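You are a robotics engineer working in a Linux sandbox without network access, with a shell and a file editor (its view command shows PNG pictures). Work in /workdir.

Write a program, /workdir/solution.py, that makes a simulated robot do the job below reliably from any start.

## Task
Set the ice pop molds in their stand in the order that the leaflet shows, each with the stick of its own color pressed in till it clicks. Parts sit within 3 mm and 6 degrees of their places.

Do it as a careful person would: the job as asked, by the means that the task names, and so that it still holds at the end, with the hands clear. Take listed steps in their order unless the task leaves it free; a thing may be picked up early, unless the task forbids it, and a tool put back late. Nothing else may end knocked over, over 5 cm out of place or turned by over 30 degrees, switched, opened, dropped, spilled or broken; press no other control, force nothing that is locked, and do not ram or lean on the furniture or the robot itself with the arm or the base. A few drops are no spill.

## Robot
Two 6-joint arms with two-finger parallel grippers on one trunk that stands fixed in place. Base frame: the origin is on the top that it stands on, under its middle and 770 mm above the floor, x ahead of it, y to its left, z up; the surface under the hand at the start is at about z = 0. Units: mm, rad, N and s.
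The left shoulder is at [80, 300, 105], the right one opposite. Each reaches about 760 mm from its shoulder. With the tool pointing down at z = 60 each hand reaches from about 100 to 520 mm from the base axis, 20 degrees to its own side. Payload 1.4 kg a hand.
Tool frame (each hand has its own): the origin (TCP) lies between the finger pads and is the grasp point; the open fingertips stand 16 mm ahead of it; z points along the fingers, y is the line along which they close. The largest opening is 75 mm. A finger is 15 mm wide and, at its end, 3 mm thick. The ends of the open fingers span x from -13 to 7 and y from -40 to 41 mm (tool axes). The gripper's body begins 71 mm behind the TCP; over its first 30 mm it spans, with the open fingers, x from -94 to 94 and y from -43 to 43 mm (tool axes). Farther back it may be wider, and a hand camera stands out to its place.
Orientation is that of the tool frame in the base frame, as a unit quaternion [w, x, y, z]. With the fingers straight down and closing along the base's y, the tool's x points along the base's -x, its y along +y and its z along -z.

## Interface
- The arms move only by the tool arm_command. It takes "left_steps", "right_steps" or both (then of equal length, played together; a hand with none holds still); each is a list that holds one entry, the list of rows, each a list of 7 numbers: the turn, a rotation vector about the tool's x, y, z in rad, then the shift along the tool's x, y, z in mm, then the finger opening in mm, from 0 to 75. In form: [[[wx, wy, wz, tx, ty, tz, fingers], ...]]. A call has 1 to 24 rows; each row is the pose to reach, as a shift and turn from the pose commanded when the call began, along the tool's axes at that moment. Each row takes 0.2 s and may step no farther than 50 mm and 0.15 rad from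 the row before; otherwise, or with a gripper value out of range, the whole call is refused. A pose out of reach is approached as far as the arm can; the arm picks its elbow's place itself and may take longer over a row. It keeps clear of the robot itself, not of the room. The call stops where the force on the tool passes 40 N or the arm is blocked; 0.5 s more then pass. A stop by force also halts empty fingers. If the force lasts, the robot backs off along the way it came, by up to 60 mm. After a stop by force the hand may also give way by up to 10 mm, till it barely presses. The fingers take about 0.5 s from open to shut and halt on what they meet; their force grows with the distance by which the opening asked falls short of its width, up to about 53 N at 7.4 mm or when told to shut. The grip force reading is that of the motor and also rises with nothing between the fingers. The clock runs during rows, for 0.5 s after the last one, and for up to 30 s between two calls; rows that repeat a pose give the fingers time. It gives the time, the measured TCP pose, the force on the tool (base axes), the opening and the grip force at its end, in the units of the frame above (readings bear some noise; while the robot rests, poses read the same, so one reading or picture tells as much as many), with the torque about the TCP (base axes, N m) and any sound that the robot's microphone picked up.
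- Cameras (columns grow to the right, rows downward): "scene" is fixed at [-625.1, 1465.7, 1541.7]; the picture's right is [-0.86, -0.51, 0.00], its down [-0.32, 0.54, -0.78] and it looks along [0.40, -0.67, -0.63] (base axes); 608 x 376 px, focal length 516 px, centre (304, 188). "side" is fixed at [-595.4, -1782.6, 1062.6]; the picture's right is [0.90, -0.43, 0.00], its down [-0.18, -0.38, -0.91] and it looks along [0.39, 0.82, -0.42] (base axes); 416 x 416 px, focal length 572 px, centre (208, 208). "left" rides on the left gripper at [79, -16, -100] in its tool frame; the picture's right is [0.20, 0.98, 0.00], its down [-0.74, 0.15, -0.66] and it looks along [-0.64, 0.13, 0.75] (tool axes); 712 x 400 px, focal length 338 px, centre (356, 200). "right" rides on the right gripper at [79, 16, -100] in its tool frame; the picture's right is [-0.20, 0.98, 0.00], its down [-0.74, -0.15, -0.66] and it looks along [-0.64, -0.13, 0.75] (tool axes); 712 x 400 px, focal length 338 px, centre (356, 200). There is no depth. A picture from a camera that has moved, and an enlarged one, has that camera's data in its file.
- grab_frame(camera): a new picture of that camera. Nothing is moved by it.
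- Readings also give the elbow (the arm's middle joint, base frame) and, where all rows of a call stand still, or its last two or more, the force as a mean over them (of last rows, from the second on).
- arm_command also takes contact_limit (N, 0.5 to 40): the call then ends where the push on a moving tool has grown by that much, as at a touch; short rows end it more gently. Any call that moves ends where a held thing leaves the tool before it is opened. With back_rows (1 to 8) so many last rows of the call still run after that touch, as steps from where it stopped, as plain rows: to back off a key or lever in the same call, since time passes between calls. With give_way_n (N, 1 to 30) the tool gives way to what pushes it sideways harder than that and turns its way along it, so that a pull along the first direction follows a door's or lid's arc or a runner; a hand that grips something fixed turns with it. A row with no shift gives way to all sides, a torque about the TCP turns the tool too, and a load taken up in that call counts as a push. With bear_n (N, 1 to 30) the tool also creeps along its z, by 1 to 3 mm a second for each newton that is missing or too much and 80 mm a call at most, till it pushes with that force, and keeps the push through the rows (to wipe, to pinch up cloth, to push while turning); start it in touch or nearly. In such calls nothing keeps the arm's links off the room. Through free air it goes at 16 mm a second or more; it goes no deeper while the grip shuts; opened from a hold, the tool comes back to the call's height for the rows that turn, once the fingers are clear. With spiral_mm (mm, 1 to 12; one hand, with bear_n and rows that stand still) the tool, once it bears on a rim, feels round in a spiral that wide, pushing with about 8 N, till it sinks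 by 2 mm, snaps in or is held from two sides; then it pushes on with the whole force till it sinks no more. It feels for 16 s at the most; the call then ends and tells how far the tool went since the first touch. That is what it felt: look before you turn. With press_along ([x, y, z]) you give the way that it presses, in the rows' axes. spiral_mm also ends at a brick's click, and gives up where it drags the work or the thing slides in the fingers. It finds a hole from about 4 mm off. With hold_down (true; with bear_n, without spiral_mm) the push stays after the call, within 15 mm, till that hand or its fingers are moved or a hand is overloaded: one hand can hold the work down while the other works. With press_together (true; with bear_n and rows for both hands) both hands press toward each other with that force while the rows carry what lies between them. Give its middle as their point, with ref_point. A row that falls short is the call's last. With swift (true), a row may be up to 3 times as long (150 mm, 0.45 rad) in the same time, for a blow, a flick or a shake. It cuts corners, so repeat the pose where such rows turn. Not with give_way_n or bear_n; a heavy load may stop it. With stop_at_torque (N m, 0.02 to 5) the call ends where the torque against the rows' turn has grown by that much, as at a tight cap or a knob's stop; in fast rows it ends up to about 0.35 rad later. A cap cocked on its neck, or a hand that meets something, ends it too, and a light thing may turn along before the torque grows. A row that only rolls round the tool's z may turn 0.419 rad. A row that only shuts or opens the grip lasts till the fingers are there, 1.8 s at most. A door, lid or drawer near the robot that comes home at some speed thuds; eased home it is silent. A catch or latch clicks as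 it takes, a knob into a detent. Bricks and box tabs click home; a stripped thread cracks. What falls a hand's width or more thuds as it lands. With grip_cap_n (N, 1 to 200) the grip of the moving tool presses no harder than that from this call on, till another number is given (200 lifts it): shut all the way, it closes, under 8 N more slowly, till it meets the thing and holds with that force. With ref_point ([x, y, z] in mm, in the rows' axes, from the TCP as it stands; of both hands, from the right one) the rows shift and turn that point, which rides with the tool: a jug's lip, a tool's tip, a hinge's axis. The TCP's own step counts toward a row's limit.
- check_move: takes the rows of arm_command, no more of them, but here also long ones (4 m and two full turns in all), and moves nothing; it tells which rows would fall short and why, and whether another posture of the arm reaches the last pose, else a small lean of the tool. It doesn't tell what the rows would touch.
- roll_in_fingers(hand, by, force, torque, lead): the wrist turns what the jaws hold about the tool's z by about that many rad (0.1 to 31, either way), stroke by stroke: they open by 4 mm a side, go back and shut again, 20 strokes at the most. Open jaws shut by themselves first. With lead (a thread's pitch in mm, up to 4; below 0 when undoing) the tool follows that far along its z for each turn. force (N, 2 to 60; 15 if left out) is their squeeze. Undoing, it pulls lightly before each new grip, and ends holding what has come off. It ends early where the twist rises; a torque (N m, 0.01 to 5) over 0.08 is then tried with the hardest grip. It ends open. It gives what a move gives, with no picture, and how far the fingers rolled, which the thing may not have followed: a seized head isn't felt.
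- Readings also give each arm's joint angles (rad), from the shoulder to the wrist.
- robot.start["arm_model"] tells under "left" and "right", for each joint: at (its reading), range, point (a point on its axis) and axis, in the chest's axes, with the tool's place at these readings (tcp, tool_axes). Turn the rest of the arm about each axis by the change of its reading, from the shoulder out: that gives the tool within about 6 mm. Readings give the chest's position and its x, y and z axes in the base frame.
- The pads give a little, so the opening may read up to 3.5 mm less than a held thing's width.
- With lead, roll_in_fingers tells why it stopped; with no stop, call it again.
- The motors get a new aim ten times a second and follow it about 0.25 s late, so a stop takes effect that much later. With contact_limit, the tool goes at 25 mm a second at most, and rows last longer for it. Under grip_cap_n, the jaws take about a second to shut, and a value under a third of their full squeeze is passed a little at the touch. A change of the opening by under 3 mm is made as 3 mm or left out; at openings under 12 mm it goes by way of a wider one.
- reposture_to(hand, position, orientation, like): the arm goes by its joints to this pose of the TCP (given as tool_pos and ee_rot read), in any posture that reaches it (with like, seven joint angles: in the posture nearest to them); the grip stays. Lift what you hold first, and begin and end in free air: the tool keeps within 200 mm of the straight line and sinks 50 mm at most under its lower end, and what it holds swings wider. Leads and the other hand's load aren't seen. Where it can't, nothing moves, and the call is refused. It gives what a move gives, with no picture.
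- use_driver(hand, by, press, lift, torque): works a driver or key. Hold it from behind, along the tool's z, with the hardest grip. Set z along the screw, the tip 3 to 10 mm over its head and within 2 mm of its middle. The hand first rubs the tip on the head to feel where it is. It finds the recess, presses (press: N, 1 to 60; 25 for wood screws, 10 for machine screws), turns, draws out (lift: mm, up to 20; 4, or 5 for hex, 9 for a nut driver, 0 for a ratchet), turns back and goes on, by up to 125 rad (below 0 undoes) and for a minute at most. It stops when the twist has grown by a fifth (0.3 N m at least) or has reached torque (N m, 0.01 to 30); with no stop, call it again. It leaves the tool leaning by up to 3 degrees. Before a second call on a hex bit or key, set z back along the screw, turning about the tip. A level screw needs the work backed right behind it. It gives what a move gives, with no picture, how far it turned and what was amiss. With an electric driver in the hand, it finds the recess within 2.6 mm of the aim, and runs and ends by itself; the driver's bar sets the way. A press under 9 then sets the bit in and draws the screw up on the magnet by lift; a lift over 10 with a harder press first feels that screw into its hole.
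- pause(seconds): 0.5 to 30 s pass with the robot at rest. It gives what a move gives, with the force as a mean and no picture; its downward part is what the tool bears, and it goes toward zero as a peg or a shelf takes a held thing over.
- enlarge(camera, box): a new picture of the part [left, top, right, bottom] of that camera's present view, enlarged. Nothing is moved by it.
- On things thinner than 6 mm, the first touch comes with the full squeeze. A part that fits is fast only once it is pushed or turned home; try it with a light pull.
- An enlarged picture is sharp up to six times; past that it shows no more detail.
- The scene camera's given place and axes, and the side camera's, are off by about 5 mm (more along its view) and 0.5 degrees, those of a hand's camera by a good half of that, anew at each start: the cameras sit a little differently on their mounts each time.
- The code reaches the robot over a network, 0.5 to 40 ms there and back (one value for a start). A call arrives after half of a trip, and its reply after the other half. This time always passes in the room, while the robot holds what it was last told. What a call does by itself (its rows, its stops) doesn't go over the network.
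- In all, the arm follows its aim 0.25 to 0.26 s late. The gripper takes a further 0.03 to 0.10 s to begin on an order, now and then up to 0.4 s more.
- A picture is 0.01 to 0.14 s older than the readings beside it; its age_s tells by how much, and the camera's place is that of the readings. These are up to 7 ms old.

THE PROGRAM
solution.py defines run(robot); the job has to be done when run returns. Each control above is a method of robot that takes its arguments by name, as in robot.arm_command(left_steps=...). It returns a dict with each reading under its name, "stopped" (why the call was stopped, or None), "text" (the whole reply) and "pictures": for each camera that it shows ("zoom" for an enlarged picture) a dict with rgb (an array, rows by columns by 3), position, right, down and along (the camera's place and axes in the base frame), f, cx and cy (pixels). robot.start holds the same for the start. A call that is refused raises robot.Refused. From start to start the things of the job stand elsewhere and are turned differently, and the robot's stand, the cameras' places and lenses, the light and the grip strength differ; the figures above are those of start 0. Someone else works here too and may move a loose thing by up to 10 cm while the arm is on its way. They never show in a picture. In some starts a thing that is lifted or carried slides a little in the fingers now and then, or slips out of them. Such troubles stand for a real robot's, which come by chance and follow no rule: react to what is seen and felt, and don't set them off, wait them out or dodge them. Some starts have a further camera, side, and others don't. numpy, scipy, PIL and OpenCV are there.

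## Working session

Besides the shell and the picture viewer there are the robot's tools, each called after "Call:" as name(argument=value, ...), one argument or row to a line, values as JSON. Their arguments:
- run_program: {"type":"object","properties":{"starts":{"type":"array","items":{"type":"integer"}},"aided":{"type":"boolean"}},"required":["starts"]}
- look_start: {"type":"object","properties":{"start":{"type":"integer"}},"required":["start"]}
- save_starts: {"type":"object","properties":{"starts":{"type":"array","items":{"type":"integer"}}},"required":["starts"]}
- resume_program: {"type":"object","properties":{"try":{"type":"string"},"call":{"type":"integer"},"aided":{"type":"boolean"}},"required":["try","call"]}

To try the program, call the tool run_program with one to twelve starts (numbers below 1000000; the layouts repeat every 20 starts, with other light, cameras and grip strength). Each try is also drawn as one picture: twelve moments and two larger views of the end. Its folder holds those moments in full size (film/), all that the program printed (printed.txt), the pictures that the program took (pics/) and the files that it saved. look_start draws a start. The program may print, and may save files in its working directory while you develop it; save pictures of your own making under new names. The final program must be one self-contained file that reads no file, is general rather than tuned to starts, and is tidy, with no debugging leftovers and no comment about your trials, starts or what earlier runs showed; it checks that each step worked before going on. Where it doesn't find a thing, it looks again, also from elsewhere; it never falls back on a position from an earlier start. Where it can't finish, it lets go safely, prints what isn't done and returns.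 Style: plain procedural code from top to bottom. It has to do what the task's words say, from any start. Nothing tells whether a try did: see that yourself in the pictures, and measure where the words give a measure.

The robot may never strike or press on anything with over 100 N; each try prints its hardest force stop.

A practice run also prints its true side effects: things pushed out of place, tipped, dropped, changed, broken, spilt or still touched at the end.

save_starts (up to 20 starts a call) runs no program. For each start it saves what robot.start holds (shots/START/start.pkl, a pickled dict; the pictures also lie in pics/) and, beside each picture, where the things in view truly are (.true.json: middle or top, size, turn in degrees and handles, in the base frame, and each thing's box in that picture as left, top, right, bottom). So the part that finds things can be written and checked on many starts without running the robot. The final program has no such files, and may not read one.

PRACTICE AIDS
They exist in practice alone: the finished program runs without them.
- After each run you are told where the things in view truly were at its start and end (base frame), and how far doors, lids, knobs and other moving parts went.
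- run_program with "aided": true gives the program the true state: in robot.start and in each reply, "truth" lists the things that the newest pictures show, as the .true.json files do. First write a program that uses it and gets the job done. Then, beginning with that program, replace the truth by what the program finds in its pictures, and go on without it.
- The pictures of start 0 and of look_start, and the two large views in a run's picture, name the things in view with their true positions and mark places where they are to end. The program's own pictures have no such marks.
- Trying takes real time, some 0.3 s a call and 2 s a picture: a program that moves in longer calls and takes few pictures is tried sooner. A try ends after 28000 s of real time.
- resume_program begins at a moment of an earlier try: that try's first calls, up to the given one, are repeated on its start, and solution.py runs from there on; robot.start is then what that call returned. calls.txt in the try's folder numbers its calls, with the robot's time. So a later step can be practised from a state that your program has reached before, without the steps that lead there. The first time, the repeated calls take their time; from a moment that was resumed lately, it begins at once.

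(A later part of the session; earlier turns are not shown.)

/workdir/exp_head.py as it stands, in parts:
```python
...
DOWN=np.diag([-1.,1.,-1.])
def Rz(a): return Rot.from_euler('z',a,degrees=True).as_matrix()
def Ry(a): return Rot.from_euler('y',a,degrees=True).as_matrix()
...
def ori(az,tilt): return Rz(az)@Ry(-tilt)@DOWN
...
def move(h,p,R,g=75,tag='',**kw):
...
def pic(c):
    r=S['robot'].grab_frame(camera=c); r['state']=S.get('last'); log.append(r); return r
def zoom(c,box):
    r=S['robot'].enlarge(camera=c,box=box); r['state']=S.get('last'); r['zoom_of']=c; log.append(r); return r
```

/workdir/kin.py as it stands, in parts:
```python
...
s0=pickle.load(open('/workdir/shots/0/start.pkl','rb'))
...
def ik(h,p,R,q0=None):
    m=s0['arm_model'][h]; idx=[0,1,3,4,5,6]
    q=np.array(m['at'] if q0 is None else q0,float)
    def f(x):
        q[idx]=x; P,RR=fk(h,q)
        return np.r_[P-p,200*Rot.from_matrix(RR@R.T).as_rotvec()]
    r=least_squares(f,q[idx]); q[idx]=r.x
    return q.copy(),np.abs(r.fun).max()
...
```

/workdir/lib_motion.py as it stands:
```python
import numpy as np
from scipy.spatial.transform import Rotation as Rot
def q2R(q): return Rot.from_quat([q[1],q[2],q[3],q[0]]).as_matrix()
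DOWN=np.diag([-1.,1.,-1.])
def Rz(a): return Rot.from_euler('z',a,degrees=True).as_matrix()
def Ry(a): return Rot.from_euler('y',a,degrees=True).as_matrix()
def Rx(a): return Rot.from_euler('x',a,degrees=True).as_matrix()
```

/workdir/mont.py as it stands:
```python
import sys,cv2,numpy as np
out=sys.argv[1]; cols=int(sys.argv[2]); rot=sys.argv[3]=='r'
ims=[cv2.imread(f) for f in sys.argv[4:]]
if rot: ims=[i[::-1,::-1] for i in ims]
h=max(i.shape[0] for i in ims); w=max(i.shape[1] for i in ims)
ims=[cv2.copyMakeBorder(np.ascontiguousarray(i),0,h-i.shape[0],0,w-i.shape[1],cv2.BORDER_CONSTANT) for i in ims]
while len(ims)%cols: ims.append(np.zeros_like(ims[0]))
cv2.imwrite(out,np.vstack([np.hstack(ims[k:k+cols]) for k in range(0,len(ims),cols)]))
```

View /workdir/v/a.png

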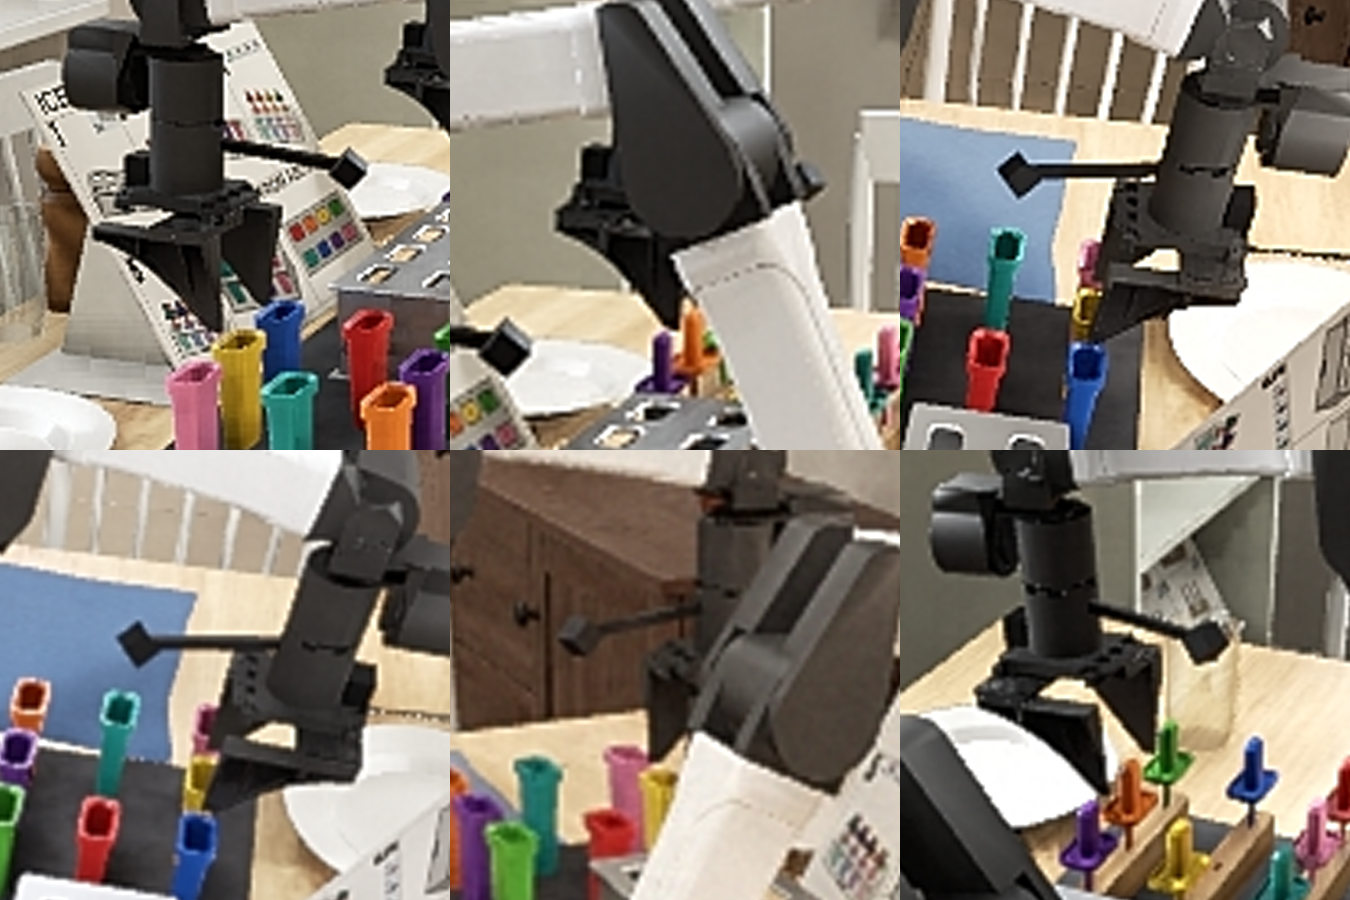

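```bash
cd /workdir; cat exp_head.py > solution.py; cat >> solution.py <<'EOF'
def proj(p,X):
    d=np.array(X)-p['position']; z=d@p['along']
    return p['cx']+p['f']*d@p['right']/z, p['cy']+p['f']*d@p['down']/z, p['f']/z
def run(robot):
    S['robot']=robot
    def z(c,h):
        u,v,s=proj(robot.start['pictures'][c],np.array(S['last'][h+'_tool_pos'])+[0,0,60])
        zoom(c,[int(u-170*s),int(v-150*s),int(u+170*s),int(v+150*s)])
    move('left',[300,300,170],ori(0,0)); z('side','left')
    move('left',[300,300,170],ori(60,0)); z('side','left')
    move('left',[300,300,170],ori(-30,0)); z('side','left')
    move('left',[300,300,170],ori(-30,0),g=12); z('side','left')
    move('left',[300,300,170],ori(60,0),g=12); z('side','left')
    move('left',[300,300,170],ori(0,0),g=12); z('side','left')
    pickle.dump(log,open('log.pkl','wb'))
EOF
python3 -c "
import pickle
s=pickle.load(open('shots/3/start.pkl','rb')); print(s['pictures']['side']['position'],s['pictures']['side']['along'])"
```

```text
[-237.5 1541.3  592.5] [ 0.2926 -0.919  -0.2642]
```

Call:
run_program(
  starts=[3],
  aided=true,
)

```text
start 3: the program ran to its end; ended at 14 s after 12 calls; force stops 0; side effects: none; picture: runs/005_start3/film.png
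truly, at the start (base frame, mm): red ice pop mold middle [315.0, 230.0, 53.0], turned -90.0 degrees; orange ice pop mold middle [237.0, 380.0, 53.0], turned -90.0 degrees; yellow ice pop mold middle [393.0, 305.0, 53.0], turned -90.0 degrees; green ice pop mold middle [237.0, 230.0, 53.0], turned -90.0 degrees; teal ice pop mold middle [315.0, 380.0, 53.0], turned -90.0 degrees; blue ice pop mold middle [393.0, 230.0, 53.0], turned -90.0 degrees; purple ice pop mold middle [237.0, 305.0, 53.0], turned -90.0 degrees; pink ice pop mold middle [393.0, 380.0, 53.0], turned -90.0 degrees; red ice pop stick middle [237.0, -360.0, 66.0], turned -90.0 degrees; orange ice pop stick middle [393.0, -285.0, 66.0], turned -90.0 degrees; yellow ice pop stick middle [316.0, -210.0, 66.0], turned -90.0 degrees; green ice pop stick middle [392.0, -360.0, 66.0], turned -90.0 degrees; teal ice pop stick middle [236.0, -210.0, 66.0], turned -90.0 degrees; blue ice pop stick middle [316.0, -360.0, 66.0], turned -90.0 degrees; purple ice pop stick middle [392.0, -210.0, 66.0], turned -90.0 degrees; pink ice pop stick middle [237.0, -285.0, 66.0], turned -90.0 degrees
truly, at the end (base frame, mm): red ice pop mold middle [315.0, 230.0, 53.0], turned -90.0 degrees; orange ice pop mold middle [237.0, 380.0, 53.0], turned -90.0 degrees; yellow ice pop mold middle [393.0, 305.0, 53.0], turned -90.0 degrees; green ice pop mold middle [237.0, 230.0, 53.0], turned -90.0 degrees; teal ice pop mold middle [315.0, 380.0, 53.0], turned -90.0 degrees; blue ice pop mold middle [393.0, 230.0, 53.0], turned -90.0 degrees; purple ice pop mold middle [237.0, 305.0, 53.0], turned -90.0 degrees; pink ice pop mold middle [393.0, 380.0, 53.0], turned -90.0 degrees; red ice pop stick middle [237.0, -360.0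, 66.0], turned -90.0 degrees; orange ice pop stick middle [394.0, -285.0, 66.0], turned -90.0 degrees; yellow ice pop stick middle [316.0, -210.0, 66.0], turned -90.0 degrees; green ice pop stick middle [392.0, -360.0, 66.0], turned -90.0 degrees; teal ice pop stick middle [236.0, -210.0, 66.0], turned -90.0 degrees; blue ice pop stick middle [316.0, -360.0, 66.0], turned -90.0 degrees; purple ice pop stick middle [392.0, -210.0, 66.0], turned -90.0 degrees; pink ice pop stick middle [237.0, -285.0, 66.0], turned -90.0 degrees
left [300. 300. 170.] -> [299.1, 297.3, 170.8] [-0.1  1.6  0. ] None [4.1, 1.0, 2.8] 
left [300. 300. 170.] -> [298.0, 297.1, 170.8] [ 0.1  1.6 -0.3] None [-0.3, -1.0, 1.4] 
left [300. 300. 170.] -> [296.9, 297.7, 170.8] [-0.   2.   0.3] None [2.6, -0.1, 1.4] 
left [300. 300. 170.] -> [296.4, 298.3, 170.7] [-0.1  1.7  0.2] None [-1.1, 0.0, -1.0] 
left [300. 300. 170.] -> [297.5, 297.5, 170.9] [-0.2  1.7  0. ] None [2.9, 0.0, 2.6] 
left [300. 300. 170.] -> [296.3, 298.6, 171.1] [-0.2  1.8  0.5] None [-4.5, -0.7, -3.5]
```

```bash
cd /workdir; P=runs/005_start3/pics; python3 mont.py v/a.png 3 n $P/*zoom.png; python3 -c "
import cv2; i=cv2.imread('v/a.png'); print(i.shape); i=(255*(i/255.)**0.6).astype('uint8'); cv2.imwrite('v/a.png',i)"
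```

```text
(832, 1248, 3)
```

View /workdir/v/a.png

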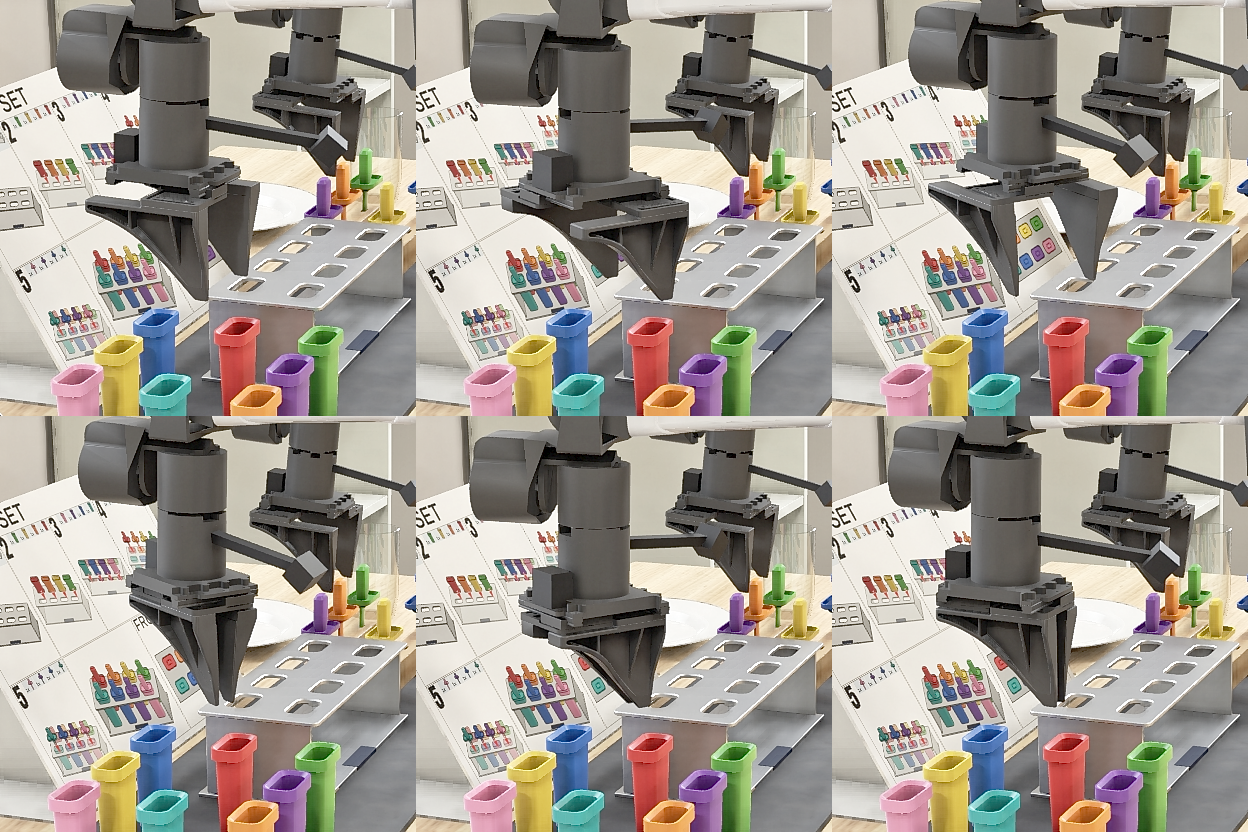

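```bash
cd /workdir; cat > gen_poses.py <<'EOF'
from kin import *
import json
def ori(az,tilt): return Rz(az)@Ry(-tilt)@DOWN
rng=np.random.default_rng(0)
def ok(h,p,R):
    q,e=ik(h,np.array(p,float),R); rg=np.array(s0['arm_model'][h]['range'])
    idx=[0,1,3,4,5,6]
    return e<0.5 and (q[idx]>rg[idx,0]+0.08).all() and (q[idx]<rg[idx,1]-0.08).all()
P={}
for h,sg in (('left',1),('right',-1)):
    L=[]
    for (xr,yr,azr,n) in [((230,330),(260,360),(-25,25),5),((260,360),(300,420),(-95,-50),5),((260,340),(90,230),(-95,-40),5),((280,350),(-60,120),(-95,-60),5),((250,330),(-20,150),(-30,10),5)]:
        k=0
        while k<n:
            p=[rng.uniform(*xr),sg*rng.uniform(*yr),rng.uniform(160,215)]; az=sg*rng.uniform(*azr); t=rng.uniform(0,35)
            if ok(h,p,ori(az,t)) and (not L or all(ok(h,np.array(p)*a+(1-a)*np.array(L[-1][:3]),ori(az*a+(1-a)*L[-1][3],t*a+(1-a)*L[-1][4])) for a in (.33,.66))):
                L.append([round(v) for v in p+[az,t]]); k+=1
    P[h]=L
print('P=',P)
EOF
cat exp_head.py > solution.py; python3 gen_poses.py >> solution.py; cat >> solution.py <<'EOF'
def run(robot):
    S['robot']=robot
    move('left',[380,300,200],ori(0,25))
    move('right',[380,-300,200],ori(0,25))
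    for h,sg in (('left',1),('right',-1)):
        for x,y,z,az,t in P[h]:
            move(h,[x,y,z],ori(az,t)); pic(h)
        move(h,[300,sg*150,210],ori(-20*sg,25))
        move(h,[300,sg*300,210],ori(0,25))
    pickle.dump(log,open('log.pkl','wb'))
EOF
grep "^P=" solution.py
```

```text
P= {'left': [[294, 287, 162, -24, 28], [321, 321, 200, 2, 33], [312, 260, 207, -23, 26], [248, 346, 190, -10, 15], [233, 272, 197, 7, 22], [329, 347, 167, -63, 18], [300, 324, 165, -69, 10], [353, 416, 161, -56, 34], [356, 318, 213, -55, 29], [298, 352, 187, -51, 27], [285, 128, 207, -47, 18], [288, 229, 177, -85, 31], [325, 184, 213, -44, 26], [329, 125, 168, -58, 25], [273, 145, 210, -64, 20], [294, 35, 189, -92, 34], [302, -26, 197, -88, 20], [322, 113, 164, -78, 26], [308, 97, 186, -63, 27], [344, -37, 164, -93, 30], [301, 64, 169, -3, 11], [296, 14, 204, -10, 35], [265, 144, 204, -11, 28], [298, 91, 210, -27, 29], [284, 129, 165, -2, 28]], 'right': [[310, -292, 204, 14, 13], [304, -345, 168, -10, 29], [328, -344, 183, -24, 34], [280, -335, 210, 1, 30], [269, -267, 186, 4, 15], [350, -370, 162, 63, 20], [305, -347, 173, 61, 23], [342, -347, 186, 58, 24], [349, -306, 171, 66, 28], [321, -323, 166, 72, 29], [289, -171, 189, 75, 22], [314, -168, 181, 61, 21], [287, -132, 190, 61, 21], [291, -169, 214, 71, 30], [299, -116, 213, 46, 34], [301, -43, 168, 95, 15], [333, -51, 178, 70, 17], [294, -18, 188, 88, 27], [341, 3, 188, 74, 25], [290, 9, 200, 75, 31], [286, -49, 177, 21, 23], [271, -127, 175, 3, 20], [300, -132, 169, 24, 4], [280, -60, 172, 16, 8], [273, -138, 183, 15, 21]]}
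```

Call:
run_program(
  starts=[1,6],
  aided=true,
)

```text
start 1: the program ran to its end; ended at 77 s after 106 calls; force stops 0; side effects: none; picture: runs/006_start1/film.png
truly, at the start (base frame, mm): red ice pop mold middle [315.0, 230.0, 53.0], turned -90.0 degrees; orange ice pop mold middle [237.0, 380.0, 53.0], turned -90.0 degrees; yellow ice pop mold middle [393.0, 305.0, 53.0], turned -90.0 degrees; green ice pop mold middle [237.0, 230.0, 53.0], turned -90.0 degrees; teal ice pop mold middle [315.0, 380.0, 53.0], turned -90.0 degrees; blue ice pop mold middle [393.0, 230.0, 53.0], turned -90.0 degrees; purple ice pop mold middle [237.0, 305.0, 53.0], turned -90.0 degrees; pink ice pop mold middle [393.0, 380.0, 53.0], turned -90.0 degrees; red ice pop stick middle [237.0, -360.0, 66.0], turned -90.0 degrees; orange ice pop stick middle [393.0, -285.0, 66.0], turned -90.0 degrees; yellow ice pop stick middle [316.0, -210.0, 66.0], turned -90.0 degrees; green ice pop stick middle [392.0, -360.0, 66.0], turned -90.0 degrees; teal ice pop stick middle [236.0, -210.0, 66.0], turned -90.0 degrees; blue ice pop stick middle [316.0, -360.0, 66.0], turned -90.0 degrees; purple ice pop stick middle [392.0, -210.0, 66.0], turned -90.0 degrees; pink ice pop stick middle [237.0, -285.0, 66.0], turned -90.0 degrees
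truly, at the end (base frame, mm): red ice pop mold middle [315.0, 230.0, 53.0], turned -90.0 degrees; orange ice pop mold middle [237.0, 380.0, 53.0], turned -90.0 degrees; yellow ice pop mold middle [393.0, 305.0, 53.0], turned -90.0 degrees; green ice pop mold middle [237.0, 230.0, 53.0], turned -90.0 degrees; teal ice pop mold middle [315.0, 380.0, 53.0], turned -90.0 degrees; blue ice pop mold middle [393.0, 230.0, 53.0], turned -90.0 degrees; purple ice pop mold middle [237.0, 305.0, 53.0], turned -90.0 degrees; pink ice pop mold middle [393.0, 380.0, 53.0], turned -90.0 degrees; red ice pop stick middle [237.0, -360.0, 66.0], turned -90.0 degrees; orange ice pop stick middle [393.0, -285.0, 66.0], turned -90.0 degrees; yellow ice pop stick middle [316.0, -210.0, 66.0], turned -90.0 degrees; green ice pop stick middle [392.0, -360.0, 66.0], turned -90.0 degrees; teal ice pop stick middle [236.0, -210.0, 66.0], turned -90.0 degrees; blue ice pop stick middle [316.0, -360.0, 66.0], turned -90.0 degrees; purple ice pop stick middle [392.0, -210.0, 66.0], turned -90.0 degrees; pink ice pop stick middle [237.0, -285.0, 66.0], turned -90.0 degrees
> [300.9, 296.9, 195.0] [-0.2  0.8 -0. ] None [-2.0, -1.8, -2.8] 
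right [ 310. -292.  204.] -> [312.2, -286.7, 198.1] [ 0.8  1.5 -0.4] None [1.2, 0.3, 1.7] 
right [ 304. -345.  168.] -> [303.4, -337.2, 161.2] [0.9 1.7 0.2] None [2.3, 0.6, 1.6] 
right [ 328. -344.  183.] -> [325.4, -337.3, 174.1] [ 0.8  1.9 -0. ] None [-3.4, 0.2, -3.7] 
right [ 280. -335.  210.] -> [278.8, -328.4, 202.8] [ 0.8  2.  -0.2] None [0.8, 0.4, -1.4] 
right [ 269. -267.  186.] -> [266.2, -260.6, 180.7] [0.8 1.5 0. ] None [-1.9, -0.5, -1.6] 
right [ 350. -370.  162.] -> [347.6, -363.1, 152.3] [0.7 1.5 0.1] None [-2.1, 1.7, -1.9] 
right [ 305. -347.  173.] -> [305.6, -342.5, 164.9] [0.5 1.9 0.1] None [2.8, -2.7, 1.5] 
right [ 342. -347.  186.] -> [340.0, -342.5, 176.1] [ 0.4  1.8 -0. ] None [-4.4, 1.8, -3.8] 
right [ 349. -306.  171.] -> [347.3, -300.1, 163.2] [ 0.7  2.2 -0.3] None [2.2, -1.1, 2.3] 
right [ 321. -323.  166.] -> [319.7, -316.6, 159.7] [ 0.6  1.8 -0.1] None [3.9, -1.0, 1.6] 
right [ 289. -171.  189.] -> [287.5, -164.1, 185.6] [ 0.8  1.7 -0.1] None [-3.6, -1.6, -3.6] 
right [ 314. -168.  181.] -> [312.3, -161.4, 176.2] [0.9 1.7 0.2] None [-3.9, -1.4, -2.4] 
right [ 287. -132.  190.] -> [286.0, -125.2, 183.8] [ 0.7  2.1 -0.1] None [0.2, -0.9, -1.3] 
right [ 291. -169.  214.] -> [292.2, -163.3, 207.4] [ 0.5  2.2 -0.1] None [-0.1, 0.3, -0.5] 
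right [ 299. -116.  213.] -> [299.6, -110.1, 209.2] [0.9 1.8 0.1] None [3.2, 1.2, 3.3] 
right [301. -43. 168.] -> [300.4, -37.2, 166.9] [ 1.   1.8 -0.1] None [-3.0, -3.5, -2.1] 
right [333. -51. 178.] -> [330.7, -44.4, 174.2] [0.9 1.7 0.4] None [-3.2, -3.4, -3.6] 
right [294. -18. 188.] -> [294.4, -12.4, 183.5] [ 0.4  1.9 -0.7] None [1.7, 1.5, 0.9] 
right [341.   3. 188.] -> [338.8, 10.5, 185.2] [1.3 1.5 0.2] None [-3.1, -2.5, -2.4] 
right [290.   9. 200.] -> [290.4, 15.2, 199.7] [ 0.7  1.7 -0. ] None [2.2, 1.7, 2.3] 
right [286. -49. 177.] -> [285.2, -40.4, 174.5] [1.1 1.7 0.4] None [0.6, 0.0, 1.3] 
right [ 271. -127.  175.] -> [269.5, -118.2, 171.4] [0.8 1.8 0.3] None [1.5, 3.0, 2.7] 
right [ 300. -132.  169.] -> [298.0, -125.5, 165.2] [ 0.9  1.6 -0.2] None [-5.3, -2.8, -4.0] 
right [280. -60. 172.] -> [277.5, -53.4, 169.4] [0.7 1.8 0.3] None [-3.2, -4.4, -2.5] 
right [ 273. -138.  183.] -> [271.7, -129.2, 179.2] [ 1.   2.  -0.2] None [1.2, 2.1, 2.4] 
right [ 300. -150.  210.] -> [299.3, -143.9, 204.0] [0.8 1.9 0.1] None [-3.8, -1.4, -4.2] 
right [ 300. -300.  210.] -> [299.9, -294.6, 202.6] [ 0.7  1.8 -0.5] None [-1.2, 0.8, -2.0]

start 6: the program ran to its end; ended at 77 s after 106 calls; force stops 0; side effects: none; picture: runs/006_start6/film.png
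truly, at the start (base frame, mm): red ice pop mold middle [315.0, 230.0, 53.0], turned -90.0 degrees; orange ice pop mold middle [237.0, 380.0, 53.0], turned -90.0 degrees; yellow ice pop mold middle [393.0, 305.0, 53.0], turned -90.0 degrees; green ice pop mold middle [237.0, 230.0, 53.0], turned -90.0 degrees; teal ice pop mold middle [315.0, 380.0, 53.0], turned -90.0 degrees; blue ice pop mold middle [393.0, 230.0, 53.0], turned -90.0 degrees; purple ice pop mold middle [237.0, 305.0, 53.0], turned -90.0 degrees; pink ice pop mold middle [393.0, 380.0, 53.0], turned -90.0 degrees; red ice pop stick middle [237.0, -360.0, 66.0], turned -90.0 degrees; orange ice pop stick middle [392.0, -285.0, 66.0], turned -90.0 degrees; yellow ice pop stick middle [316.0, -210.0, 66.0], turned -90.0 degrees; green ice pop stick middle [392.0, -360.0, 66.0], turned -90.0 degrees; teal ice pop stick middle [236.0, -210.0, 66.0], turned -90.0 degrees; blue ice pop stick middle [316.0, -360.0, 66.0], turned -90.0 degrees; purple ice pop stick middle [392.0, -210.0, 66.0], turned -90.0 degrees; pink ice pop stick middle [237.0, -285.0, 66.0], turned -90.0 degrees
truly, at the end (base frame, mm): red ice pop mold middle [315.0, 230.0, 53.0], turned -90.0 degrees; orange ice pop mold middle [237.0, 380.0, 53.0], turned -90.0 degrees; yellow ice pop mold middle [393.0, 305.0, 53.0], turned -90.0 degrees; green ice pop mold middle [237.0, 230.0, 53.0], turned -90.0 degrees; teal ice pop mold middle [315.0, 380.0, 53.0], turned -90.0 degrees; blue ice pop mold middle [393.0, 230.0, 53.0], turned -90.0 degrees; purple ice pop mold middle [237.0, 305.0, 53.0], turned -90.0 degrees; pink ice pop mold middle [393.0, 380.0, 53.0], turned -90.0 degrees; red ice pop stick middle [237.0, -360.0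, 66.0], turned -90.0 degrees; orange ice pop stick middle [392.0, -285.0, 66.0], turned -90.0 degrees; yellow ice pop stick middle [316.0, -210.0, 66.0], turned -90.0 degrees; green ice pop stick middle [392.0, -360.0, 66.0], turned -90.0 degrees; teal ice pop stick middle [236.0, -210.0, 66.0], turned -90.0 degrees; blue ice pop stick middle [316.0, -360.0, 66.0], turned -90.0 degrees; purple ice pop stick middle [392.0, -210.0, 66.0], turned -90.0 degrees; pink ice pop stick middle [237.0, -285.0, 66.0], turned -90.0 degrees
ft [300. 300. 210.] -> [301.1, 297.5, 201.8] [-0.1  0.9  0.1] None [0.7, -1.9, -1.0] 
right [ 310. -292.  204.] -> [311.1, -288.9, 203.5] [ 0.8  0.7 -0.1] None [2.0, -1.2, 2.2] 
right [ 304. -345.  168.] -> [303.3, -340.0, 167.4] [0.6 1.  0.1] None [2.7, 1.9, 2.1] 
right [ 328. -344.  183.] -> [325.6, -338.7, 179.3] [0.8 1.3 0.2] None [-2.5, -1.1, -1.2] 
right [ 280. -335.  210.] -> [280.6, -330.5, 208.7] [0.5 1.  0.1] None [0.1, 1.3, -2.1] 
right [ 269. -267.  186.] -> [265.9, -263.8, 184.1] [0.8 1.1 0.3] None [-1.9, -0.6, -1.8] 
right [ 350. -370.  162.] -> [348.5, -364.0, 160.2] [0.4 1.3 0.2] None [-3.0, 1.2, -2.2] 
right [ 305. -347.  173.] -> [304.8, -343.1, 172.6] [0.4 0.9 0. ] None [-1.2, 1.5, -1.5] 
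right [ 342. -347.  186.] -> [339.2, -343.0, 184.6] [0.5 1.  0.2] None [-2.6, 1.6, -2.6] 
right [ 349. -306.  171.] -> [348.0, -303.0, 169.6] [ 0.6  1.4 -0.2] None [1.0, 0.1, 0.3] 
right [ 321. -323.  166.] -> [321.4, -317.5, 164.4] [ 0.4  0.9 -0.2] None [-1.2, 1.8, -0.3] 
right [ 289. -171.  189.] -> [287.7, -166.2, 188.2] [0.7 1.1 0.2] None [-2.1, -1.3, -2.2] 
right [ 314. -168.  181.] -> [311.9, -162.9, 180.3] [0.6 1.2 0.5] None [-3.0, -0.6, -1.6] 
right [ 287. -132.  190.] -> [287.7, -128.3, 188.3] [0.5 1.4 0.4] None [1.1, 0.1, -0.4] 
right [ 291. -169.  214.] -> [294.0, -164.6, 212.5] [ 0.5  1.1 -0.3] None [0.7, 1.1, 0.0] 
right [ 299. -116.  213.] -> [299.1, -112.1, 215.6] [1.  0.7 0.2] None [1.1, -1.2, 1.1] 
right [301. -43. 168.] -> [301.2, -39.4, 170.6] [ 0.6  0.8 -0.1] None [-3.9, -3.9, -4.5] 
right [333. -51. 178.] -> [331.5, -46.4, 178.6] [0.7 1.  0.2] None [-5.5, -2.9, -4.0] 
right [294. -18. 188.] -> [294.1, -13.6, 189.8] [ 0.3  1.3 -0.4] None [-1.6, -1.1, -1.6] 
right [341.   3. 188.] -> [337.8, 8.3, 189.9] [0.8 1.  0.3] None [5.0, 3.5, 3.2] 
right [290.   9. 200.] -> [291.5, 13.8, 202.5] [ 0.7  1.  -0.1] None [3.4, 3.8, 4.8] 
right [286. -49. 177.] -> [284.9, -43.1, 180.5] [0.9 0.5 0.2] None [1.1, 0.6, 0.5] 
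right [ 271. -127.  175.] -> [272.9, -120.7, 176.6] [0.7 1.  0.2] None [-0.2, 2.3, 1.3] 
right [ 300. -132.  169.] -> [297.9, -126.9, 170.9] [0.6 1.1 0.2] None [-0.2, 0.2, -1.0] 
right [280. -60. 172.] -> [278.9, -55.3, 172.6] [ 0.6  1.  -0. ] None [3.6, 2.1, 1.8] 
right [ 273. -138.  183.] -> [272.5, -128.8, 184.6] [0.9 1.  0.2] None [2.2, 1.2, 2.4] 
right [ 300. -150.  210.] -> [299.0, -145.1, 209.1] [ 0.6  1.2 -0. ] None [-4.0, -0.3, -4.5] 
right [ 300. -300.  210.] -> [300.4, -296.2, 208.3] [ 0.5  0.9 -0.3] None [2.4, 0.9, 3.7]
```

```bash
cd /workdir; cat > colstat.py <<'EOF'
import pickle,cv2,json,numpy as np
import matplotlib
EOF
python3 colstat.py; python3 -c "
import pickle,cv2,numpy as np
log=pickle.load(open('runs/006_start1/log.pkl','rb'))
print([k for k in log[3]]); print(log[3]['truth'][:1] if isinstance(log[3]['truth'],list) else log[3]['truth'])
ims=[]
for h in ('left','right'):
    A=np.array([r['pictures'][h]['rgb'] for r in log if h in r['pictures']])
    m=np.percentile(A.max(3),90,axis=0).astype(np.uint8)
    m=cv2.cvtColor(m,cv2.COLOR_GRAY2BGR)
    m=cv2.resize(m,None,fx=1.5,fy=1.5)
    for x in range(0,712,50): cv2.line(m,(int(x*1.5),0),(int(x*1.5),600),(0,0,255),1); cv2.putText(m,str(x),(int(x*1.5)+2,12),0,0.4,(255,0,0))
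    for y in range(0,400,50): cv2.line(m,(0,int(y*1.5)),(1068,int(y*1.5)),(0,0,255),1); cv2.putText(m,str(y),(2,int(y*1.5)-2),0,0.4,(255,0,0))
    ims.append(m)
cv2.imwrite('v/a.png',np.vstack(ims))
"
```

```text
['stopped', 'text', 'taken', 'truth', 'pictures', 'state']
[{'name': 'red ice pop mold', 'centre': [315.0, 230.0, 53.0], 'size': [49.0, 29.0, 88.0], 'yaw': -90.0, 'tilt': 0, 'foot_top_z': [9.0, 97.0]}]Traceback (most recent call last):
  File "/workdir/colstat.py", line 2, in <module>
    import matplotlib
ModuleNotFoundError: No module named 'matplotlib'
```

View /workdir/v/a.png

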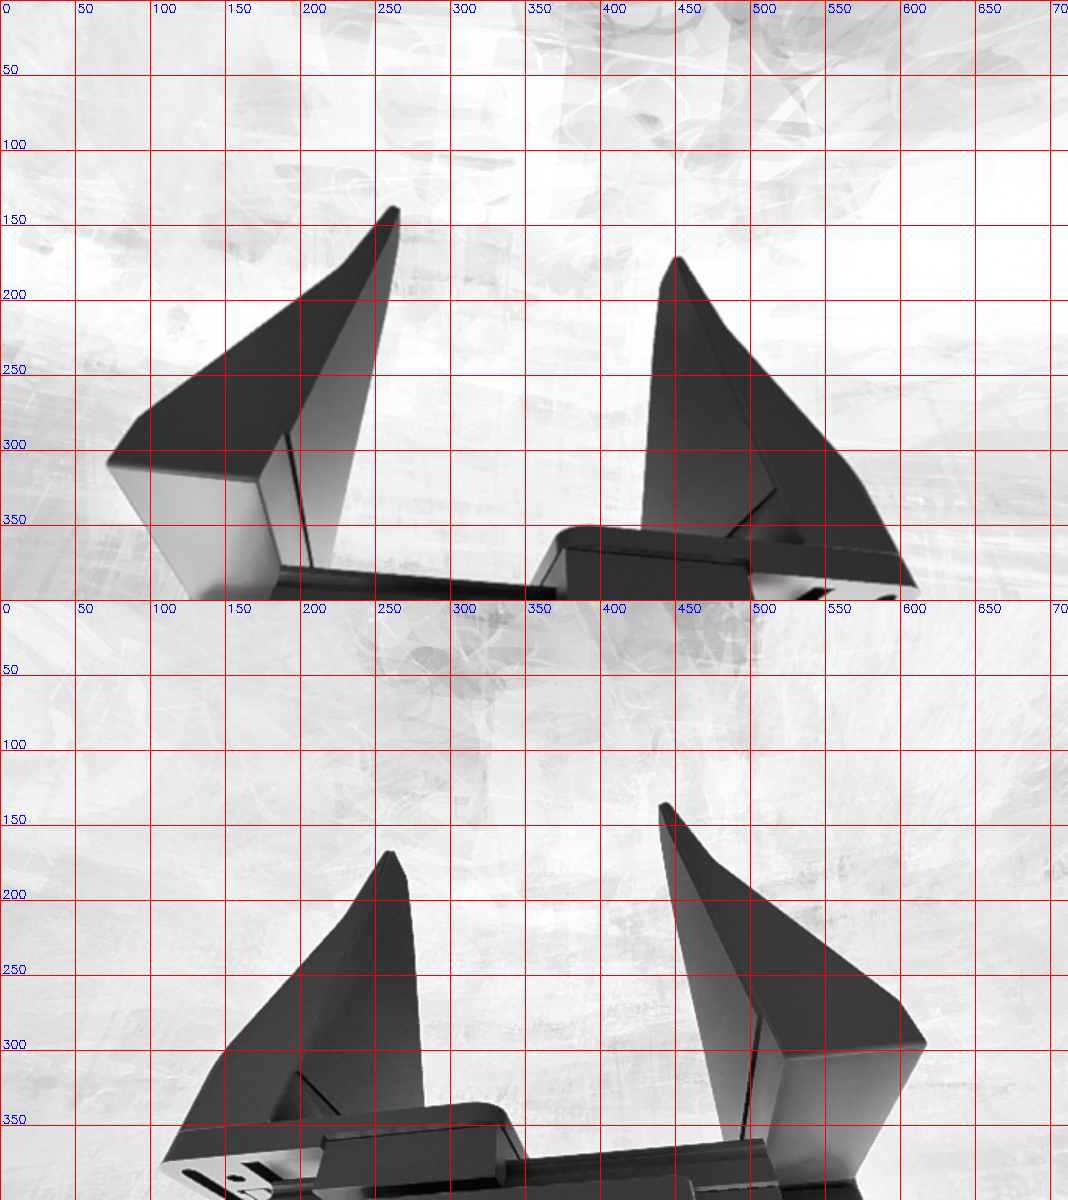

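```bash
cd /workdir; cat > t1.py <<'EOF'
import pickle,cv2,numpy as np
from lib_motion import *
np.set_printoptions(precision=3,suppress=True)
def mount(s,h):
    p=s['pictures'][h]; R=q2R(s[h+'_ee_rot']); C=np.array([p['right'],p['down'],p['along']]).T
    return R.T@C, R.T@(p['position']-np.array(s[h+'_tool_pos']))
for i in (0,1,2,6):
    s=pickle.load(open(f'shots/{i}/start.pkl','rb'))
    for h in ('left','right'):
        C,t=mount(s,h); print(i,h,t,C.T.ravel(),s['pictures'][h]['f'])
s=pickle.load(open(f'shots/1/start.pkl','rb'))
def tri(h,a,b):
    C,t=mount(s,h); f=337.5
    da=C@[(a[0]-356)/f,(a[1]-200)/f,1]; db=C@[(b[0]-356)/f,(b[1]-200)/f,1]
    M=np.array([1,-1,1]); A=np.c_[da,-db*M]; k=np.linalg.lstsq(A,t*M-t,rcond=None)[0]
    return t+k[0]*da, t+k[1]*db
for n,a,b in [('tipin',(266,139),(449,171)),('tipout',(260,137),(455,172)),('knee',(226,178),(484,219)),('shoulder',(92,277),(568,310)),('notch',(191,286),(517,326))]: print(n,tri('left',a,b))
for n,a,b in [('tipin',(439,136),(263,168)),('tipout',(446,135),(257,168)),('knee',(476,173),(231,210)),('shoulder',(598,267),(146,304)),('notch',(507,276),(198,314))]: print(n,tri('right',a,b))
def onplane(h,a,y):
    C,t=mount(s,h); f=337.5
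    da=C@[(a[0]-356)/f,(a[1]-200)/f,1]; return t+da*(y-t[1])/da[1]
for a in [(449,171),(440,190),(435,250),(427,352),(517,326),(484,357)]: print(a,onplane('left',a,37.5))
for a in [(263,168),(271,184),(283,337),(198,314)]: print(a,onplane('right',a,-37.5))
for a in [(266,139),(265,160),(219,378),(172,322),(187,378)]: print(a,onplane('left',a,-37.5))
EOF
python3 t1.py
```

```text
0 left [  77.168  -17.151 -100.693] [ 0.203  0.979 -0.002 -0.739  0.152 -0.656 -0.642  0.135  0.755] 337.5
0 right [  80.545   16.675 -100.72 ] [-0.202  0.98  -0.001 -0.739 -0.152 -0.656 -0.642 -0.132  0.755] 337.5
1 left [  77.619  -16.604 -100.354] [ 0.202  0.979 -0.001 -0.738  0.152 -0.657 -0.643  0.134  0.754] 337.5
1 right [  79.988   15.97  -100.632] [-0.202  0.979 -0.    -0.738 -0.153 -0.657 -0.643 -0.133  0.754] 337.5
2 left [  79.032  -17.708 -100.328] [ 0.203  0.979 -0.001 -0.738  0.152 -0.658 -0.644  0.134  0.753] 337.5
2 right [  78.894   17.451 -100.626] [-0.202  0.979  0.001 -0.738 -0.152 -0.658 -0.644 -0.134  0.753] 337.5
6 left [  80.128  -15.803 -100.586] [ 0.204  0.979 -0.001 -0.737  0.153 -0.658 -0.644  0.135  0.753] 337.5
6 right [  76.988   16.766 -100.337] [-0.204  0.979 -0.001 -0.738 -0.154 -0.657 -0.644 -0.133  0.754] 337.5
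tipin (array([  7.124, -35.964,   8.709]), array([ 7.047, 35.963,  8.659]))
tipout (array([  8.082, -37.987,   7.857]), array([ 7.73 , 37.982,  7.632]))
knee (array([  7.064, -43.156, -16.862]), array([  6.863,  43.154, -17.031]))
shoulder (array([ -1.871, -65.566, -50.838]), array([  0.731,  64.506, -45.614]))
notch (array([  7.779, -39.592, -56.328]), array([  7.365,  39.574, -56.975]))
tipin (array([16.927, 31.59 , -0.436]), array([ 16.61 , -31.586,  -0.634]))
tipout (array([16.676, 33.964, -0.18 ]), array([ 16.74 , -33.964,  -0.139]))
knee (array([ 15.381,  38.381, -21.208]), array([ 15.869, -38.369, -20.808]))
shoulder (array([ 10.453,  56.065, -54.25 ]), array([ 12.532, -55.516, -50.659]))
notch (array([ 17.013,  34.929, -58.221]), array([ 16.827, -34.925, -58.495]))
(449, 171) [ 4.984 37.5   11.845]
(440, 190) [-5.245 37.5   11.762]
(435, 250) [-21.388  37.5    -8.279]
(427, 352) [-46.068  37.5   -39.731]
(517, 326) [  9.959  37.5   -58.576]
(484, 357) [ -7.878  37.5   -58.307]
(263, 168) [  8.728 -37.5    11.802]
(271, 184) [ -0.047 -37.5    12.155]
(283, 337) [-38.238 -37.5   -36.533]
(198, 314) [ 13.632 -37.5   -56.363]
(266, 139) [  1.53  -37.5    17.364]
(265, 160) [ -8.39  -37.5    16.811]
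(219, 378) [-49.294 -37.5   -53.984]
(172, 322) [ 15.834 -37.5   -69.086]
(187, 378) [ -8.113 -37.5   -69.554]
```

```bash
cd /workdir; cat > colstat.py <<'EOF'
import pickle,cv2,json,numpy as np
from collections import defaultdict
D=defaultdict(list)
for i in range(20):
    s=pickle.load(open(f'shots/{i}/start.pkl','rb'))
    for c in ('left','right'):
        hsv=cv2.cvtColor(s['pictures'][c]['rgb'].astype(np.float32)/255,cv2.COLOR_RGB2HSV)
        for x in json.load(open(f'shots/{i}/pics/000_{c}.true.json'))['things']:
            l,t,r,b=x['box']
            if b-t<50: continue
            w,h=r-l,b-t
            P=hsv[t+h//4:b-h//4,l+w//3:r-w//3].reshape(-1,3); P=P[P[:,2]>0.15]
            H=(P[:,0]+30)%360-30
            D[x['name']].append(np.r_[np.percentile(H,[10,50,90]),np.percentile(P[:,1],[10,50,90]),np.percentile(P[:,2],[10,50,90])])
np.set_printoptions(precision=2,suppress=True,linewidth=150)
for k,v in D.items(): print(k,len(v),'\n',np.min(v,0),'\n',np.median(v,0),'\n',np.max(v,0))
# hue/sat histogram of the collected views
for run in ('006_start1','006_start6'):
    log=pickle.load(open(f'runs/{run}/log.pkl','rb'))
    ims=[]
    for h in ('left','right'):
        A=np.vstack([r['pictures'][h]['rgb'] for r in log if h in r['pictures']])
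        hsv=cv2.cvtColor(A.astype(np.float32)/255,cv2.COLOR_RGB2HSV).reshape(-1,3); hsv=hsv[hsv[:,2]>0.15]
        H,_,_=np.histogram2d(hsv[:,1],(hsv[:,0]+30)%360,bins=[100,360],range=[[0,1],[0,360]])
        im=cv2.applyColorMap((np.clip((np.log(H+1)-2)/6,0,1)*255).astype(np.uint8),cv2.COLORMAP_INFERNO); im=cv2.resize(im,(1080,200),interpolation=0)
        for x in range(0,360,30): cv2.line(im,(x*3,0),(x*3,200),(255,255,255),1); cv2.putText(im,str(x-30),(x*3+2,12),0,0.4,(255,255,255))
        ims.append(im)
    cv2.imwrite(f'v/h{run[-1]}.png',np.vstack(ims))
cv2.imwrite('v/a.png',np.vstack([cv2.imread('v/h1.png'),cv2.imread('v/h6.png')]))
EOF
python3 colstat.py
```

```text
Traceback (most recent call last):
  File "/workdir/colstat.py", line 9, in <module>
    l,t,r,b=x['box']
            ~^^^^^^^
KeyError: 'box'
```

View /workdir/v/a.png

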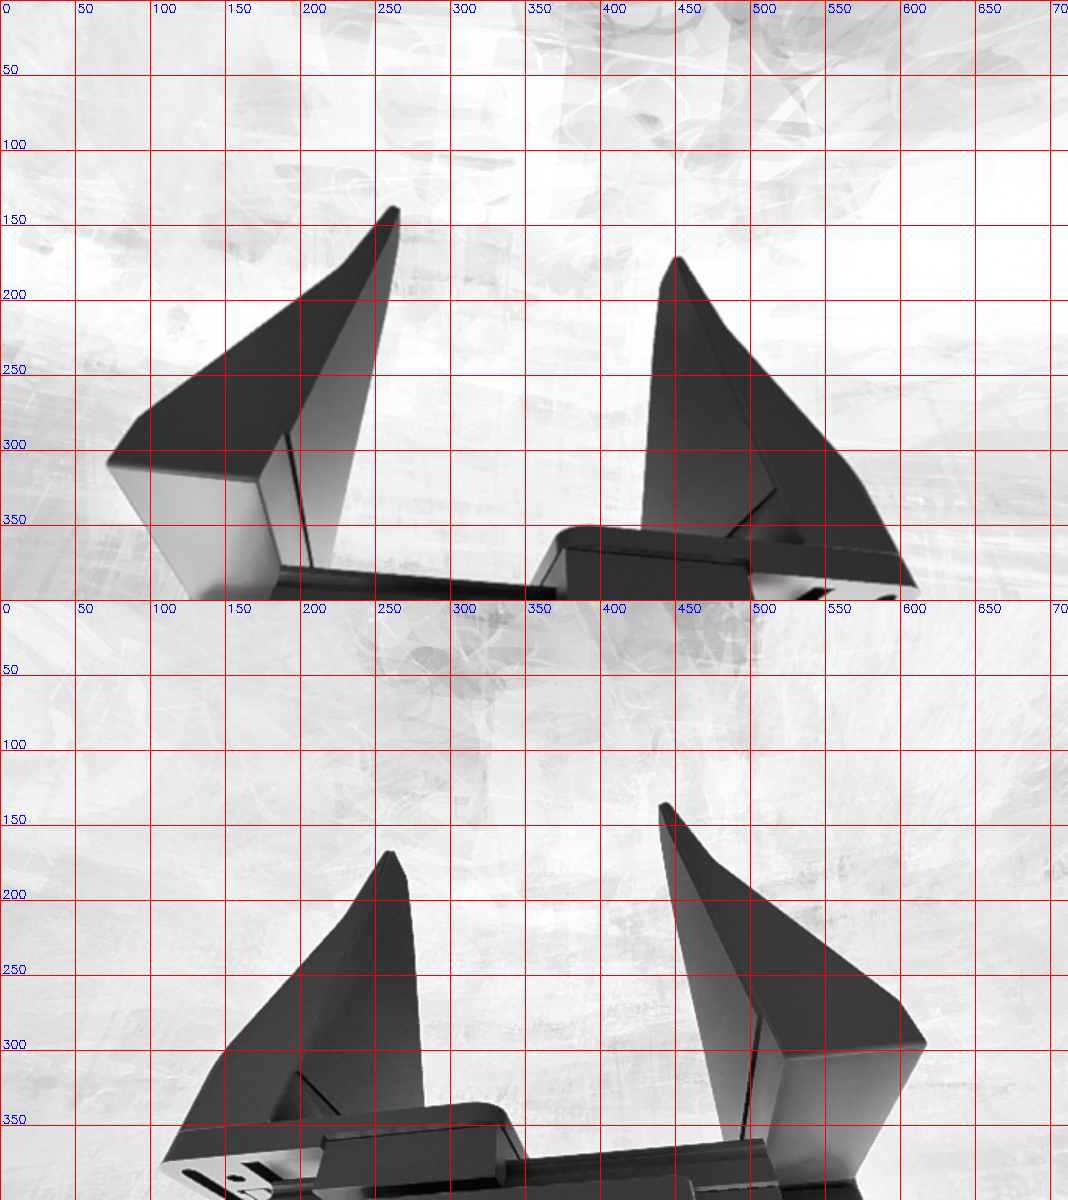

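```bash
cd /workdir; sed -i "s/            l,t,r,b=x\['box'\]/            if 'box' not in x: continue\n            l,t,r,b=x['box']/" colstat.py; python3 colstat.py
```

```text
yellow ice pop mold 20 
 [33.68 41.38 46.82  0.69  0.72  0.93  0.18  0.51  0.69] 
 [39.48 46.92 49.45  0.74  0.79  0.95  0.3   0.74  0.81] 
 [45.35 54.63 56.06  0.8   0.87  0.98  0.36  0.82  0.87]
blue ice pop mold 20 
 [210.51 217.8  221.65   0.56   0.71   0.85   0.16   0.31   0.61] 
 [218.22 220.32 228.96   0.69   0.8    0.95   0.2    0.57   0.74] 
 [219.62 222.53 233.81   0.78   0.83   0.98   0.27   0.68   0.79]
pink ice pop mold 20 
 [-27.78 -22.86 -16.36   0.25   0.38   0.72   0.2    0.43   0.71] 
 [-22.99 -18.97 -10.35   0.35   0.45   0.81   0.23   0.65   0.83] 
 [-13.1  318.21 322.15   0.39   0.48   0.89   0.3    0.74   0.91]
orange ice pop stick 20 
 [19.86 23.53 25.48  0.74  0.79  0.87  0.47  0.65  0.69] 
 [22.01 27.29 30.88  0.8   0.83  0.9   0.68  0.83  0.86] 
 [23.92 32.22 35.09  0.83  0.88  0.94  0.82  0.96  1.  ]
green ice pop stick 20 
 [ 90.51  98.08 102.81   0.59   0.68   0.76   0.25   0.36   0.47] 
 [ 95.09 101.44 106.24   0.64   0.72   0.84   0.31   0.47   0.63] 
 [103.85 109.09 112.68   0.67   0.76   0.87   0.4    0.56   0.73]
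purple ice pop stick 20 
 [261.33 269.6  272.05   0.52   0.61   0.75   0.2    0.31   0.35] 
 [276.21 284.05 288.49   0.57   0.64   0.78   0.22   0.37   0.44] 
 [284.75 295.1  301.22   0.65   0.69   0.82   0.26   0.42   0.59]
teal ice pop mold 7 
 [169.79 174.   175.14   0.45   0.67   0.89   0.17   0.47   0.67] 
 [176.06 177.74 180.     0.55   0.72   0.93   0.23   0.63   0.75] 
 [178.73 180.84 202.26   0.6    0.75   0.96   0.26   0.69   0.82]
blue ice pop stick 1 
 [219.74 220.77 226.88   0.55   0.69   0.81   0.32   0.54   0.69] 
 [219.74 220.77 226.88   0.55   0.69   0.81   0.32   0.54   0.69] 
 [219.74 220.77 226.88   0.55   0.69   0.81   0.32   0.54   0.69]
```

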